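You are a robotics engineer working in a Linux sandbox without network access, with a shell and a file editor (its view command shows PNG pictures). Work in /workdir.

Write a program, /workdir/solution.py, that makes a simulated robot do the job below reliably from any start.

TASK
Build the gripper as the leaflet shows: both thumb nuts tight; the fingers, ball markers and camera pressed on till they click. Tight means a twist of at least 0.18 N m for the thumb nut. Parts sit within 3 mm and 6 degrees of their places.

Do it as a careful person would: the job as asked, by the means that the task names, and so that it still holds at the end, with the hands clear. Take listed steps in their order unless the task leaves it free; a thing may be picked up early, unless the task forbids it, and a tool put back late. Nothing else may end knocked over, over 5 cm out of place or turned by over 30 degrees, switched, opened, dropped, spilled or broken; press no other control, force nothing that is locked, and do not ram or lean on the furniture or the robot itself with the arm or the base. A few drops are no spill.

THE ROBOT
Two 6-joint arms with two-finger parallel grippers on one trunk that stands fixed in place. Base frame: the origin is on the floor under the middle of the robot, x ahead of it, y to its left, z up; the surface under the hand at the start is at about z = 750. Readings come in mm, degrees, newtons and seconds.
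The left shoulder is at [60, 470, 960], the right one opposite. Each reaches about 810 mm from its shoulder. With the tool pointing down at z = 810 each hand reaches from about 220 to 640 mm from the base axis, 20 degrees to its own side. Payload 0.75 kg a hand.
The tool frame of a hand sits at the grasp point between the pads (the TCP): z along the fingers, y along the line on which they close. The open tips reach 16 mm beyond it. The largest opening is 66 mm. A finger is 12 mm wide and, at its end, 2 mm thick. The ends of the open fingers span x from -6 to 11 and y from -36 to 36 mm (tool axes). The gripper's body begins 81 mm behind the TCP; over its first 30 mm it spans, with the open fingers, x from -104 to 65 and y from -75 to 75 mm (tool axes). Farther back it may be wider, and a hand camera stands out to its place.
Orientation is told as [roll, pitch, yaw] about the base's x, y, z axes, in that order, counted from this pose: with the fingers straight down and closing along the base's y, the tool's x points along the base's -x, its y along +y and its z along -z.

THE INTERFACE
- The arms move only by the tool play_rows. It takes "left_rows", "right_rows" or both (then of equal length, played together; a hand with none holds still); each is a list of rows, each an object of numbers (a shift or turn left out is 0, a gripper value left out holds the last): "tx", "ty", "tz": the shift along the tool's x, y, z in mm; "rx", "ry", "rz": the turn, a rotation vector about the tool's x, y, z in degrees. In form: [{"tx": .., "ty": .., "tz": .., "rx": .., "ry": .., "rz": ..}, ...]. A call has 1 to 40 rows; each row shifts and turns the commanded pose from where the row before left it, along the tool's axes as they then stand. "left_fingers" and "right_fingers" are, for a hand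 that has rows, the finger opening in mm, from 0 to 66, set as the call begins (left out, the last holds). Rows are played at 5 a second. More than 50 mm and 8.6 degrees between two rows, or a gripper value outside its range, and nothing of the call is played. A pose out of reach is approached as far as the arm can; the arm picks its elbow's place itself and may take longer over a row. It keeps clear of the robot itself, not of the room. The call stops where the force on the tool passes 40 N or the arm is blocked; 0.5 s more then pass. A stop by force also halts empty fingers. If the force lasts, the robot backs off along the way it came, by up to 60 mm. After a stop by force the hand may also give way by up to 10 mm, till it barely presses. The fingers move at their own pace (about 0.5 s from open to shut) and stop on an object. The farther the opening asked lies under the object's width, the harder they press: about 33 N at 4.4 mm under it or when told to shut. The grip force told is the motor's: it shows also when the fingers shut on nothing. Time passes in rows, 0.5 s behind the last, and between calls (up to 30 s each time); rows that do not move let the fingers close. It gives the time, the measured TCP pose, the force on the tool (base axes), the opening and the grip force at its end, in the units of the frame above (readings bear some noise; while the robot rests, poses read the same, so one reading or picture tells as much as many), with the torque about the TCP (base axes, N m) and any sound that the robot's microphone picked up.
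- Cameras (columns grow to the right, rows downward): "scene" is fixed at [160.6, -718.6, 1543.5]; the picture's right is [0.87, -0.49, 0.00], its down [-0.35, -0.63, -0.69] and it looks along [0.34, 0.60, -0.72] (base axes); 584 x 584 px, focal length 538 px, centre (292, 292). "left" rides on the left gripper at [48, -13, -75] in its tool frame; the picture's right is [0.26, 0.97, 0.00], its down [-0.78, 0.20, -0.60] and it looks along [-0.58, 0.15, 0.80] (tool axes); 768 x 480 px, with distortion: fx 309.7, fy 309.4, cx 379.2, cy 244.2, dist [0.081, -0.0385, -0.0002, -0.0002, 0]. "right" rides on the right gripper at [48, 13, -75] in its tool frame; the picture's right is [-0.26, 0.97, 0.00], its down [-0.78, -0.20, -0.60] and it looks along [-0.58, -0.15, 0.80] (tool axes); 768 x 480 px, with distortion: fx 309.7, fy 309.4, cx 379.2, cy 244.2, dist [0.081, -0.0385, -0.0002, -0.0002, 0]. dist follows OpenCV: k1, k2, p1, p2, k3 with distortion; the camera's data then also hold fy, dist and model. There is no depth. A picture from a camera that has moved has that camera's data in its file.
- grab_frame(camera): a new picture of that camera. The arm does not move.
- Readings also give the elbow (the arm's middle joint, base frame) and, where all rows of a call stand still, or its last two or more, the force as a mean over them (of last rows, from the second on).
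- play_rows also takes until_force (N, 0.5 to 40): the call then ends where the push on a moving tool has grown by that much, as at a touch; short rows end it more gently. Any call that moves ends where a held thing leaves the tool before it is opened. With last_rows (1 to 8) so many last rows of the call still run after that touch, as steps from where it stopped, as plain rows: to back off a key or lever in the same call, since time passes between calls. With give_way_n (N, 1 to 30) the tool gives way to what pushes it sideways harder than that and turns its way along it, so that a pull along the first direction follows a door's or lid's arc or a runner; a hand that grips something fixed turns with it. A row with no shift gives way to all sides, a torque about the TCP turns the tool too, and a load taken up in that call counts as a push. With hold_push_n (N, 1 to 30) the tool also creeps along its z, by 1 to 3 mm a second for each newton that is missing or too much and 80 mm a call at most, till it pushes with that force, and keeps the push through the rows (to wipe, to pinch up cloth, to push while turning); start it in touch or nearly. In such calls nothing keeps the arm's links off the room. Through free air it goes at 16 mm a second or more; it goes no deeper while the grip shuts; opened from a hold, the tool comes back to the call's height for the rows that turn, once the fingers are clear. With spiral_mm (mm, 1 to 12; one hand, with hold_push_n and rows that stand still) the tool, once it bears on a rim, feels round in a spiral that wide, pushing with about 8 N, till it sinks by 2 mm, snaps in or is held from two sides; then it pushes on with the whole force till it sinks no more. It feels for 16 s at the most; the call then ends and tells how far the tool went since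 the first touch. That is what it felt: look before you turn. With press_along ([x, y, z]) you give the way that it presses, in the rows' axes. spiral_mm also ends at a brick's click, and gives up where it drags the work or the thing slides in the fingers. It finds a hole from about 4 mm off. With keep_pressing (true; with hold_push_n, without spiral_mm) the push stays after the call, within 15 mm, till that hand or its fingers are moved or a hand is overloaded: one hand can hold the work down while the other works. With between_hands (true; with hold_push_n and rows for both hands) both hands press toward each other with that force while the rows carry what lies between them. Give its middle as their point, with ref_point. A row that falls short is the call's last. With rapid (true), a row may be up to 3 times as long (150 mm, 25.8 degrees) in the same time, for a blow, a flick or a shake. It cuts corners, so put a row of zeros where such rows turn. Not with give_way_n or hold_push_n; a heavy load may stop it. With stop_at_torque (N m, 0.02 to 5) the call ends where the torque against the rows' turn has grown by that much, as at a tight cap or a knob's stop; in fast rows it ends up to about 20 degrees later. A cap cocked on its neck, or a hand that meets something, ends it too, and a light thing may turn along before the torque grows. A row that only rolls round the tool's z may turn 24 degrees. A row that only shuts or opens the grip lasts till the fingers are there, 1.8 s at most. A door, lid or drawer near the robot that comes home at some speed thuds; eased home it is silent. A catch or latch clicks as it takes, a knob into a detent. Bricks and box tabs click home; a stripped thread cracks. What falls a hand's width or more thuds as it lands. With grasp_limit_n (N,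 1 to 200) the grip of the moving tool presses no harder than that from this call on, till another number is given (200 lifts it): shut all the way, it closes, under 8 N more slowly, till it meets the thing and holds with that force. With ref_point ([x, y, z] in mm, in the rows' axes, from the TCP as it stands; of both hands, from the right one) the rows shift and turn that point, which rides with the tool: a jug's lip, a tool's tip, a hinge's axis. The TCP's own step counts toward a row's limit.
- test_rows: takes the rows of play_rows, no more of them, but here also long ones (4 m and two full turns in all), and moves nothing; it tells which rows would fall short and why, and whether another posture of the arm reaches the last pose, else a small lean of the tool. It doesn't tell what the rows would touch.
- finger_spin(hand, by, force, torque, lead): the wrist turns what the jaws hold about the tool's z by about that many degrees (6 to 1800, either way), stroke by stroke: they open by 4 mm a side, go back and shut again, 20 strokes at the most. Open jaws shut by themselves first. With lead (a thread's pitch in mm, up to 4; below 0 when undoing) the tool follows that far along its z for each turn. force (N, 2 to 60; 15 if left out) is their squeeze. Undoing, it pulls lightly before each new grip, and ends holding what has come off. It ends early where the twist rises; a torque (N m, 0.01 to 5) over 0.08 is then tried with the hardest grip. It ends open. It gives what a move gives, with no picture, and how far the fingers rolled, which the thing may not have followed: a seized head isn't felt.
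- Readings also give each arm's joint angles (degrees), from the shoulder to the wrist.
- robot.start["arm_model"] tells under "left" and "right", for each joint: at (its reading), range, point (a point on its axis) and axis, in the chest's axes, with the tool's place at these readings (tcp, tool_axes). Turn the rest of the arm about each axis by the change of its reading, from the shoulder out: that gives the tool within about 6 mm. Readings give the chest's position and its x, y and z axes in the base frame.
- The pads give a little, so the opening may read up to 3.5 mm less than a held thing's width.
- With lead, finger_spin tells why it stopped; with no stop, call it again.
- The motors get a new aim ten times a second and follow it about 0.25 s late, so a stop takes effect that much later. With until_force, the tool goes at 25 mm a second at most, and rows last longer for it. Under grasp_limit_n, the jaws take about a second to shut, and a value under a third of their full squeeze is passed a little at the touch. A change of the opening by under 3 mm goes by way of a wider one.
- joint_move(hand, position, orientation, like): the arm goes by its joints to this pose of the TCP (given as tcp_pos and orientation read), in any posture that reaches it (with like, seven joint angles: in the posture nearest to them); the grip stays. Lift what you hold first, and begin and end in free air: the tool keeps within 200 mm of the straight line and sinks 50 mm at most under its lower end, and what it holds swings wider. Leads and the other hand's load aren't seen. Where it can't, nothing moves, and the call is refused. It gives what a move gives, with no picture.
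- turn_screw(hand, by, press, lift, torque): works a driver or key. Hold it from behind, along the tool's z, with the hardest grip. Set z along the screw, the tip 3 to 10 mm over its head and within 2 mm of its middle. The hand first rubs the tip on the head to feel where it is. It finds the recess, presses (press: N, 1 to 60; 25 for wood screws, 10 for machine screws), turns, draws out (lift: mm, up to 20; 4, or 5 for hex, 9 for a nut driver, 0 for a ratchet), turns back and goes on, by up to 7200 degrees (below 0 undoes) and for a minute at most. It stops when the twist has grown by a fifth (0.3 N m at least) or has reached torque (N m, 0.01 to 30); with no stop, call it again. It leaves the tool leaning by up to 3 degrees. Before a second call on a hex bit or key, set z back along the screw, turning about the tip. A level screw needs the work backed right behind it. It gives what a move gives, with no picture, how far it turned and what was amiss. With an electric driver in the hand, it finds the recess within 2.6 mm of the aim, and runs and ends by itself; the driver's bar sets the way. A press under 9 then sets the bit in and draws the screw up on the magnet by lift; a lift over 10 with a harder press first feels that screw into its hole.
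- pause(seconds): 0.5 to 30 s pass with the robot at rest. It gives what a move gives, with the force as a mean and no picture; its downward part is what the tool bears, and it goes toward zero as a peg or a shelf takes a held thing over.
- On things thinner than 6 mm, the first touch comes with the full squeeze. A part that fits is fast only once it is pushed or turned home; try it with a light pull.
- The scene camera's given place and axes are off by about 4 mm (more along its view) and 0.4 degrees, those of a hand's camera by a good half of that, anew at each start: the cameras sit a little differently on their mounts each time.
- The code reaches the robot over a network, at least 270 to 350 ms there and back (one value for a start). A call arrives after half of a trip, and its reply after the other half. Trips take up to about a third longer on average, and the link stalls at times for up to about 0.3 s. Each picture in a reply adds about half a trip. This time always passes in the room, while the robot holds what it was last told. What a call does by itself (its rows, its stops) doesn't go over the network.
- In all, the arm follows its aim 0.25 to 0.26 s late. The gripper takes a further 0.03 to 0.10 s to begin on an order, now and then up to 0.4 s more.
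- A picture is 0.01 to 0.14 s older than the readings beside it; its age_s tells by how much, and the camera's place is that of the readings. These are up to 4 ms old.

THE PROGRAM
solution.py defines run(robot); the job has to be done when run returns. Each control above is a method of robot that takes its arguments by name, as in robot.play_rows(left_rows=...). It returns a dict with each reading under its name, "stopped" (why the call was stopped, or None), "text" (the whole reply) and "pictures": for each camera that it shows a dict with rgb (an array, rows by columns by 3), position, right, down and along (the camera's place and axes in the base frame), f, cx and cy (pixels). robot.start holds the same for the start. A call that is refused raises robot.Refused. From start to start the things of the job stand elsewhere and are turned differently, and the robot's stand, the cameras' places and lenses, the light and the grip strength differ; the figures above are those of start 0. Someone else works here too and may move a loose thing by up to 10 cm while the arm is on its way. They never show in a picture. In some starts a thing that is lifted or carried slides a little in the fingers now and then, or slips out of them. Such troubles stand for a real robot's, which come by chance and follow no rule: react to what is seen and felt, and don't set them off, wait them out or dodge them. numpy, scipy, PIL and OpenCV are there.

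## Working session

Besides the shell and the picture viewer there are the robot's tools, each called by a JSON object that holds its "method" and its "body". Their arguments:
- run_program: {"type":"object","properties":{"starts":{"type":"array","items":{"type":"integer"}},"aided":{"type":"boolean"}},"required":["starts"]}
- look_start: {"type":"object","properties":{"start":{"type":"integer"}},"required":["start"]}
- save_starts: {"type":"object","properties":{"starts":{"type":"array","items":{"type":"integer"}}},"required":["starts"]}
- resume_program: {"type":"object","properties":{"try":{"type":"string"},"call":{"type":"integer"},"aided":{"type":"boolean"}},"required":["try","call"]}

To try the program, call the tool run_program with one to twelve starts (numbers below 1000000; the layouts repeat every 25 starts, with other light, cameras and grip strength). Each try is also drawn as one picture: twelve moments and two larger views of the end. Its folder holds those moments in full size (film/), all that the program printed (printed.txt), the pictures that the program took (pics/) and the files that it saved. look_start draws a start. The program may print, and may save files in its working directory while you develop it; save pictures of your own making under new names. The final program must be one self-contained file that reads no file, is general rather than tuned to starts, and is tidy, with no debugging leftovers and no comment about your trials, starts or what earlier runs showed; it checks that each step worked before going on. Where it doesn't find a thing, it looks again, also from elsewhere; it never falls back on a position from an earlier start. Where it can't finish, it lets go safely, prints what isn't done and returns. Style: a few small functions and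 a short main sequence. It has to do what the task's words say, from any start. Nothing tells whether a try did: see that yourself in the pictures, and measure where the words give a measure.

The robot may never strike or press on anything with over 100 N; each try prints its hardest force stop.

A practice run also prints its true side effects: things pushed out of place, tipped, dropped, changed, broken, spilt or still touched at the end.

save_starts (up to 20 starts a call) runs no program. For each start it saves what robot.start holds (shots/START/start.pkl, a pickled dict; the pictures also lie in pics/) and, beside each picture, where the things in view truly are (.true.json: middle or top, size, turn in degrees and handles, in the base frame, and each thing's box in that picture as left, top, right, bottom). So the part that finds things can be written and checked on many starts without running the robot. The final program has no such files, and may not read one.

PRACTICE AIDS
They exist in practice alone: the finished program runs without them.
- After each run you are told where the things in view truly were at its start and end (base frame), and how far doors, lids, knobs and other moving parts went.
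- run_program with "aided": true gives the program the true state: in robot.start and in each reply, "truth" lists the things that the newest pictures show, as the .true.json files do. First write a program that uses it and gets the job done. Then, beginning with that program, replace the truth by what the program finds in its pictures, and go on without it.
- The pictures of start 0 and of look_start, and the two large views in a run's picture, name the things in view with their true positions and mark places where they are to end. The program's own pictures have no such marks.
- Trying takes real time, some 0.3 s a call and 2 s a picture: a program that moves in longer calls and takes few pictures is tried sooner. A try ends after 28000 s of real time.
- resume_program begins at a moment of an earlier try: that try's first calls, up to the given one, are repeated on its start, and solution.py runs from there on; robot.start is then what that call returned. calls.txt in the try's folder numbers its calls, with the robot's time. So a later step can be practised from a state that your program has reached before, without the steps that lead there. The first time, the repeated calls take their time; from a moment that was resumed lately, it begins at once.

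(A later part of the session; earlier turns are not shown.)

```bash
cd /workdir; wc -l src/*.py; cat src/a_geom.py src/b_shape.py src/c_parts.py
```

```text
   84 src/a_geom.py
  129 src/b_shape.py
  182 src/c_parts.py
  150 src/d_see.py
  213 src/e_find.py
  161 src/f_arm.py
   90 src/g_hand.py
  195 src/h_plan.py
  207 src/i_bench.py
  227 src/j_moves.py
  155 src/k_build.py
   41 src/l_main.py
 1834 total
import functools
import itertools
import math

import cv2
import numpy as np
from scipy.spatial.transform import Rotation

# ---------------------------------------------------------------- poses (4 x 4 matrices; mm and degrees)


def shift(x=0.0, y=0.0, z=0.0):
    pose = np.eye(4)
    pose[:3, 3] = x, y, z
    return pose


def turn(x=0.0, y=0.0, z=0.0):
    pose = np.eye(4)
    pose[:3, :3] = cv2.Rodrigues(np.radians([x, y, z], dtype=float))[0]
    return pose


def inv(pose):
    out = np.eye(4)
    out[:3, :3] = pose[:3, :3].T
    out[:3, 3] = -pose[:3, :3].T @ pose[:3, 3]
    return out


def apply(pose, points):
    return np.asarray(points, float) @ pose[:3, :3].T + pose[:3, 3]


def rotvec(pose):
    return Rotation.from_matrix(pose[:3, :3]).as_rotvec(degrees=True)


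def twist(pose):
    return np.r_[pose[:3, 3], rotvec(pose)]


def untwist(six):
    return shift(*six[:3]) @ turn(*six[3:])


def norm(vector):
    return float(np.linalg.norm(vector))


def heading(vector):
    return math.degrees(math.atan2(vector[1], vector[0]))


def acos(cosine):
    return math.degrees(math.acos(min(1.0, max(-1.0, cosine))))


def wrap(angle, period=360.0):
    return (angle + period / 2) % period - period / 2


def gap_between(a, b):
    """Distance and angle between two poses."""
    step = twist(inv(a) @ b)
    return norm(step[:3]), norm(step[3:])


def blend(a, b, part):
    return a @ untwist(twist(inv(a) @ b) * part)


def distant(points, spacing):
    """Some of the points, no two of them nearer than the spacing."""
    kept = []
    for point in points:
        if all(norm(point - other) > spacing for other in kept):
            kept.append(point)
    return kept


DOWN = turn(y=180)
TABLE = 750.0

# ---------------------------------------------------------------- shapes

CORNER, ROUND, RIM = range(3)
PAINTS = ("metal", "black", "white", "brass", "orange", "red", "blue", "green")


class Shape:
    """A rigid thing: convex solids that hide what is behind them, and the edges that a camera sees."""

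    def __init__(self, pitch=2.5):
        self.pitch, self.edges, self.spots, self.solids, self.blocks = pitch, [], [], [], []

    def edge(self, point, tangent, face_a, face_b, radius, paint, weight, kind=CORNER):
        if weight:
            self.edges.append((*point, *tangent, *face_a, *face_b, radius, PAINTS.index(paint), weight, kind))

    def line(self, start, end, face_a, face_b, radius, paint, weight, kind=CORNER):
        start, end = np.array(start, float), np.array(end, float)
        count = max(1, round(norm(end - start) / self.pitch))
        for part in (np.arange(count) + 0.5) / count:
            self.edge(start + part * (end - start), (end - start) / norm(end - start),
                      face_a, face_b, radius, paint, weight, kind)

    def circle(self, x, y, z, radius, up, out, paint, weight, kind=CORNER):
        for angle in np.linspace(0, 2 * np.pi, max(10, round(2 * np.pi * radius / self.pitch)), endpoint=False):
            c, s = np.cos(angle), np.sin(angle)
            self.edge((x + radius * c, y + radius * s, z), (-s, c, 0), (0, 0, up), (out * c, out * s, 0),
                      0, paint, weight, kind)

    def solid(self, low, high, round_sides=False, radius=0.0):
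        low, high = np.array(low, float), np.array(high, float)
        middle, half = (low + high) / 2, (high - low) / 2
        ways = np.r_[np.eye(3), np.array([[1, 1, 0], [1, -1, 0]]) / np.sqrt(2)]
        reach = np.r_[half, [half[0] if round_sides else (half[0] + half[1]) / np.sqrt(2)] * 2]
        core = reach * np.where(round_sides, (0.92, 0.92, 1, 0.92, 0.92), 1) - 0.35 - 0.6 * radius
        self.solids.append(np.c_[ways, ways @ middle, reach, np.maximum(core, 0.1)])
        self.blocks.append((*middle, *half, round_sides))

    def box(self, xs, ys, zs, paint, radius=0.0, weight=1.0, foot=1.0, spots=True):
        low, high = np.array([xs, ys, zs], float).T
        self.solid(low, high, radius=radius)
        for a, b, c in ((0, 1, 2), (1, 2, 0), (2, 0, 1)):
            for side_b, side_c in itertools.product((-1, 1), repeat=2):
                face_b, face_c = side_b * np.eye(3)[b], side_c * np.eye(3)[c]
                middle = (low + high) / 2 + (face_b + face_c) * ((high - low) / 2 - radius)
                along = np.eye(3)[a] * ((high - low)[a] / 2 - radius)
                share = foot if (face_b + face_c)[2] < 0 else 1
                self.line(middle - along, middle + along, face_b, face_c, radius, paint, weight * share)
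            if spots:
                steps = [np.linspace(-1, 1, 2 * max(2, int((high - low)[k] / 12)) + 1)[1::2] for k in (b, c)]
                for side, u, v in itertools.product((-1, 1), *steps):
                    unit = side * np.eye(3)[a] + u * np.eye(3)[b] + v * np.eye(3)[c]
                    self.spot((low + high) / 2 + unit * (high - low) / 2, side * np.eye(3)[a], paint)

    def spot(self, point, face, paint):
        self.spots.append((*point, *face, PAINTS.index(paint)))

    def rod(self, x, y, zs, radius, paint, weight=1.0, top=1.0, foot=1.0):
        self.solid((x - radius, y - radius, zs[0]), (x + radius, y + radius, zs[1]), True)
        self.circle(x, y, zs[1], radius, 1, 1, paint, weight * top)
        self.circle(x, y, zs[0], radius, -1, 1, paint, weight * foot)
        for ends in (zs, zs[::-1]):
            self.line((x, y, ends[0]), (x, y, ends[1]), (0, 0, 0), (0, 0, 0), radius, paint, weight, ROUND)
        for angle in np.arange(8) * np.pi / 4:
            out = np.array([np.cos(angle), np.sin(angle), 0])
            self.spot((x, y, zs[1]) + 0.75 * radius * out, (0, 0, 1), paint)
            self.spot((x, y, zs[0]) + 0.75 * radius * out, (0, 0, -1), paint)
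            self.spot((x, y, np.mean(zs)) + radius * out, out, paint)

    def peg(self, x, y, zs, radius, tip, paint, weight=1.0):
        """A rod whose last 3 mm taper to the radius `tip`."""
        self.rod(x, y, (zs[0], zs[1] - 3), radius, paint, weight, top=0)
        self.solid((x - tip, y - tip, zs[1] - 3), (x + tip, y + tip, zs[1]), True)
        self.circle(x, y, zs[1], tip, 1, 1, paint, weight)

    def square_peg(self, x, y, zs, half, tip, paint):
        self.box((x - half, x + half), (y - half, y + half), (zs[0], zs[1] - 3), paint, 0.5)
        self.box((x - tip, x + tip), (y - tip, y + tip), (zs[1] - 0.6, zs[1]), paint, foot=0, spots=False)

    def ball(self, z, radius, paint, weight=1.0):
        self.solid(np.array([0, 0, z]) - 0.72 * radius, np.array([0, 0, z]) + 0.72 * radius, True)
        for way in ball_directions(40):
            self.edge((0, 0, z), way, (0, 0, 0), (0, 0, 0), radius, paint, 0.6 * weight, ROUND)
        for way in ball_directions(16):
            self.spot((0, 0, z) + radius * way, way, paint)

    def hole(self, x, y, z, radius, paint, weight=1.0, up=1):
        self.circle(x, y, z, radius, up, -1, paint, weight, RIM)

    def window(self, xs, ys, z, paint, weight=1.0, up=1):
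        for k, inward in ((0, 1), (1, -1)):
            self.line((xs[k], ys[0], z), (xs[k], ys[1], z), (0, 0, up), (inward, 0, 0), 0, paint, weight, RIM)
            self.line((xs[0], ys[k], z), (xs[1], ys[k], z), (0, 0, up), (0, inward, 0), 0, paint, weight, RIM)

    def finish(self):
        """Pack the lists into arrays and drop edges that lie flat against another solid."""
        self.edges, self.spots, self.solids, self.blocks = map(np.array, (self.edges, self.spots, self.solids, self.blocks))
        point, face_a, face_b, radius = self.edges[:, :3], self.edges[:, 6:9], self.edges[:, 9:12], self.edges[:, 12:13]
        corner = point + radius * (face_a + face_b)
        a, b = self.inside(corner + 0.2 * (face_a - face_b)), self.inside(corner + 0.2 * (face_b - face_a))
        both = self.inside(corner + 0.2 * (face_a + face_b))
        seam = (self.edges[:, 15] == CORNER) & (((a | b) & ~both) | (a & b))
        self.edges = self.edges[~seam]
        self.low = (self.blocks[:, :3] - self.blocks[:, 3:6]).min(0)
        self.high = (self.blocks[:, :3] + self.blocks[:, 3:6]).max(0)
        self.middle, self.size = (self.low + self.high) / 2, norm(self.high - self.low)
        return self

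    def inside(self, points):
        along = np.einsum("nk,spk->nsp", points, self.solids[..., :3]) - self.solids[..., 3]
        return (np.abs(along) < self.solids[..., 4]).all(2).any(1)

    def hides(self, points, eye):
        """Which points (own axes) lie behind a solid, as seen from `eye`."""
        ways = self.solids[..., :3].reshape(-1, 3)
        start = ways @ eye - self.solids[..., 3].ravel()
        reach = self.solids[..., 5].ravel()
        rate = 1 / ((points - eye) @ ways.T + 1e-9)
        middle, half = (-start * rate).reshape(len(points), -1, 5), np.abs(reach * rate).reshape(len(points), -1, 5)
        enter, leave = (middle - half).max(2), (middle + half).min(2)
        return ((enter < leave) & (enter < 0.997) & (leave > 0)).any(1)


def ball_directions(count):
    height = 1 - (2 * np.arange(count) + 1) / count
    angle = 2.39996 * np.arange(count)
    return np.c_[np.sqrt(1 - height ** 2) * np.cos(angle), np.sqrt(1 - height ** 2) * np.sin(angle), height]



# ---------------------------------------------------------------- the parts (z = 0 is each one's underside)


def base_shape():
    shape = Shape(4)
    shape.box((-105, 105), (-60, 60), (0, 10), "metal", 2.3, weight=0.6, foot=0.6)
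    for k in (-1, 1):
        shape.box((75 * k - 9.65, 75 * k + 9.65), (-27.7, 27.7), (10, 43.5), "black", 1)
        shape.peg(75 * k, 0, (43.5, 75), 2.85, 2, "metal")
        shape.rod(50 * k, 47, (10, 13.2), 8.95, "black")
        shape.peg(50 * k, 47, (13.2, 24.5), 3.5, 2.65, "metal")
        for y, out_x, out_y, in_x, in_y in ((0, 17.7, 17.7, 14.8, 14.8), (23.45, 28.4, 5.05, 25.5, 2.15)):
            shape.box((-out_x, out_x), sorted((y + k * in_y, y + k * out_y)), (10, 20.5), "black")
            shape.box(sorted((k * in_x, k * out_x)), (y - in_y, y + in_y), (10, 20.5), "black")
    shape.box((-9, 9), (-55, -37), (10, 27.9), "black", 1)
    shape.square_peg(0, -46, (27.9, 42), 5.15, 3.55, "metal")
    return shape.finish()


def motor_shape():
    shape = Shape(2)
    shape.box((-14.1, 14.1), (-14.1, 14.1), (0, 31.6), "metal", 1.5, spots=False)
    shape.rod(0, 0, (31.6, 32.6), 8, "metal", 0.6)
    shape.peg(0, 0, (32.6, 52.6), 4.16, 3, "metal")
    for side in (turn(z=angle) for angle in (0, 90, 180, 270)):
        for z, up in ((7.6, -1), (25, 1)):
            shape.line(*apply(side, [(14.1, -12, z), (14.1, 12, z)]), side[:3, 0], (0, 0, up), 0, "black", 1, RIM)
        for y, z in itertools.product((-8, 0, 8), (12, 20)):
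            shape.spot(apply(side, (14.1, y, z)), side[:3, 0], "black")
    return shape.finish()


def board_shape():
    shape = Shape()
    shape.box((-25, 25), (-1.5, 1.5), (0, 30), "green")
    return shape.finish()


def deck_shape():
    shape = Shape(4)
    shape.box((-85, 85), (-28, 28), (0, 6.2), "blue")
    for k in (-1, 1):
        shape.box(sorted((50.1 * k, 85 * k)), (-28, 28), (6.2, 17), "blue")
        shape.box((-50.1, 50.1), sorted((24.35 * k, 28 * k)), (6.2, 17), "blue")
        shape.box(sorted((17.3 * k, 50.1 * k)), (-9.05, 9.05), (6.2, 17), "blue")
        shape.hole(75 * k, 0, 17, 3.7, "metal")
    shape.hole(0, 0, 6.2, 5.2, "metal")
    shape.finish()
    shape.edges[(np.abs(shape.edges[:, :2]) < (60, 26)).all(1), 13] = PAINTS.index("metal")
    return shape


def pinion_shape():
    shape = Shape(1.5)
    shape.rod(0, 0, (0, 10.5), 11.9, "brass", 0.2)
    shape.rod(0, 0, (10.5, 23.8), 6.9, "brass", foot=0.3)
    shape.hole(0, 0, 23.8, 4.2, "metal")
    shape.finish()
    shape.edges[shape.edges[:, 2] > 10.6, 13] = PAINTS.index("metal")
    return shape


def rack_shape():
    shape = Shape()
    shape.box((-30, 30), (-5.5, 5.6), (0, 10), "white")
    shape.edges = [edge for edge in shape.edges if edge[1] > -5 or abs(edge[3]) < 0.5]
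    shape.box((-25.6, -14.4), (-5.6, 5.6), (10, 25.8), "white", 0.5)
    shape.square_peg(-20, 0, (25.8, 41.3), 4, 3, "white")
    for x in np.arange(-27.2, 28, 3.9):
        shape.line((x - 1, -8.1, 10), (x + 1, -8.1, 10), (0, 0, 1), (0, -1, 0), 0, "white", 0.7)
        shape.line((x + 1, -5.5, 10), (x + 2.9, -5.5, 10), (0, 0, 1), (0, -1, 0), 0, "white", 0.7, RIM)
        for k in (-1, 1):
            shape.line((x + k, -8.1, 10), (x + k, -5.5, 10), (0, 0, 1), (k, 0, 0), 0, "white", 0.7, RIM)
    return shape.finish()


def cover_shape():
    shape = Shape(4)
    shape.box((-85, 85), (-28, 28), (0, 7), "metal")
    shape.hole(0, 0, 7, 7.7, "metal")
    for k in (-1, 1):
        shape.hole(75 * k, 0, 7, 3.65, "metal")
        shape.window(sorted((9 * k, 47 * k)), sorted((-10.15 * k, -24.55 * k)), 7, "metal")
    return shape.finish()


def nut_shape():
    shape = Shape()
    shape.rod(0, 0, (0, 14), 12.8, "brass")
    shape.hole(0, 0, 14, 3.25, "metal")
    shape.hole(0, 0, 0, 3.25, "metal", up=-1)
    return shape.finish()


def finger_shape():
    shape = Shape()
    shape.box((-8, 8), (-27, 8), (0, 22), "orange", 0.5)
    shape.box((-6, 6), (-27, -7.6), (22, 62), "orange", 1)
    shape.box((6, 8.3), (-26.3, -8.3), (37, 61.3), "black", 0.5)
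    return shape.finish()


def marker_shape():
    shape = Shape()
    shape.rod(0, 0, (0, 30), 7.85, "black")
    shape.rod(0, 0, (30, 37), 2.5, "black", 0.5, top=0)
    shape.ball(43, 7.9, "white")
    return shape.finish()


def camera_shape():
    shape = Shape()
    shape.box((-16.9, 16.9), (-11.95, 11.95), (0, 29.8), "red", 1)
    shape.rod(0, 0, (29.8, 36), 7.8, "black")
    shape.hole(0, 0, 36, 5.45, "metal")
    return shape.finish()


def leaflet_shape():
    """The leaflet's sheet and the prop behind it; z is toward the reader."""
    shape = Shape(100)
    for depth, low, high in ((20, 0, 297), (80, -20, 170), (160, -60, 80)):
        shape.box((-210, 210), (max(low, 0), high), (-depth, 0), "white", spots=False)
    return shape.finish()


class Kind:
    """A sort of part.

    turns: how often it looks the same in a full turn (0: it is round). grips: (point, closing way, width).
    falls: turns that bring it to its other ways of lying. wobble: how far (mm, degrees) it may lie off the bare table.
    """

    def __init__(self, name, shape, paint, turns, grips, falls=(), wobble=(2.5, 0.7)):
        self.name, self.shape, self.paint, self.turns = name, shape, paint, turns
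        self.grips, self.falls, self.wobble = grips, falls, wobble
        self.spacing, self.detail = (45, 55) if shape.size < 100 else (80, 85)
        self.yields = ((0, -12, 12, -24, 24), (0, -8, 8)) if shape.size < 100 else ((0,), (0, -5, 5, -10, 10))


SIDEWAYS, ENDWAYS, OVER = [(90, 0, 0), (-90, 0, 0)], [(0, 90, 0), (0, -90, 0)], [(180, 0, 0)]
BASE = Kind("base", base_shape(), "black", 1, [((0, 0, 19.5), 0, 35.4), ((0, 5.4, 19.5), 90, 46.2)], wobble=(1, 0.5))
MOTOR = Kind("motor", motor_shape(), "black", 4, [((0, 0, 22), 0, 28)], SIDEWAYS[:1])
BOARD = Kind("driver board", board_shape(), "green", 2, [((0, 0, 22), 0, 50)], SIDEWAYS[:1], (4, 3))
DECK = Kind("deck", deck_shape(), "blue", 2, [((0, 0, 11), 90, 56)], SIDEWAYS[:1] + OVER, (11, 8))
PINION = Kind("pinion", pinion_shape(), "brass", 0, [((0, 0, 21.5), 0, 14)], [(90, 0, 0), (110, 0, 0)] + OVER)
RACK = Kind("rack", rack_shape(), "white", 1, [((-20, 0, 21), 90, 11.5), ((-20, 0, 21), 0, 11)], SIDEWAYS)
COVER = Kind("cover", cover_shape(), "metal", 2, [((0, 0, 9), 90, 56)], OVER, (13, 5))
NUT = Kind("thumb nut", nut_shape(), "brass", 0, [((0, 0, 11), 0, 26)], SIDEWAYS[:1])
FINGER = Kind("finger", finger_shape(), "orange", 1,
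              [((0, -1, 18), 0, 16), ((1.15, -17.3, 48), 0, 14.3), ((0, -17.3, 42), 90, 19.4)], SIDEWAYS[:1] + ENDWAYS)
MARKER = Kind("ball marker", marker_shape(), "black", 0, [((0, 0, 23), 0, 16)], SIDEWAYS[:1])
CAMERA = Kind("camera", camera_shape(), "red", 2, [((0, 0, 22), 0, 34), ((0, 0, 22), 90, 24)], SIDEWAYS[:1] + ENDWAYS[:1] + OVER)
PARTS = (MOTOR, BOARD, DECK, PINION, RACK, COVER, NUT, FINGER, MARKER, CAMERA)
LEAFLET = Kind("leaflet", leaflet_shape(), "white", 1, [])
LEAFLET_PRINT = [(-200, 73, 270, 290), (60, 182, 8, 72), (-85, 0, 18, 70), (-190, -135, 12, 60),
                 *[(u - 30, u + 30, v - 22, v + 22) for u in range(-160, 161, 80) for v in (128, 218)]]


class Step:
    """One part of the leaflet: its place on the base, how deep it slides on, and from how high it must come.

    lean: the turn that dips one corner into a pocket that has no chamfer. finish: "click" or "screw".
    """

    def __init__(self, kind, place, depth, rise=0.0, lean=None, finish=None):
        self.kind, self.place, self.depth, self.rise = kind, place, depth, max(depth, rise)
        self.lean, self.finish = lean, finish


HALVES = (turn(z=0), turn(z=180))
STEPS = [Step(MOTOR, shift(z=10), 10.5, lean=(5.5, -5.5)),
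         Step(BOARD, shift(0, 23.45, 10), 10.5, lean=(6, -3.5)),
         Step(DECK, shift(z=44), 33),
         Step(PINION, shift(z=50), 14),
         *[Step(RACK, half @ shift(-8, 17.5, 50), 11) for half in HALVES],
         Step(COVER, shift(z=61), 16, 30),
         *[Step(NUT, half @ shift(75, 0, 68), 9, finish="screw") for half in HALVES],
         *[Step(FINGER, half @ shift(-28, 17.5, 76), 15, finish="click") for half in HALVES],
         *[Step(MARKER, shift(x, 47, 13.2), 11.5, finish="click") for x in (-50, 50)],
         Step(CAMERA, shift(0, -46, 28), 14, finish="click")]
```

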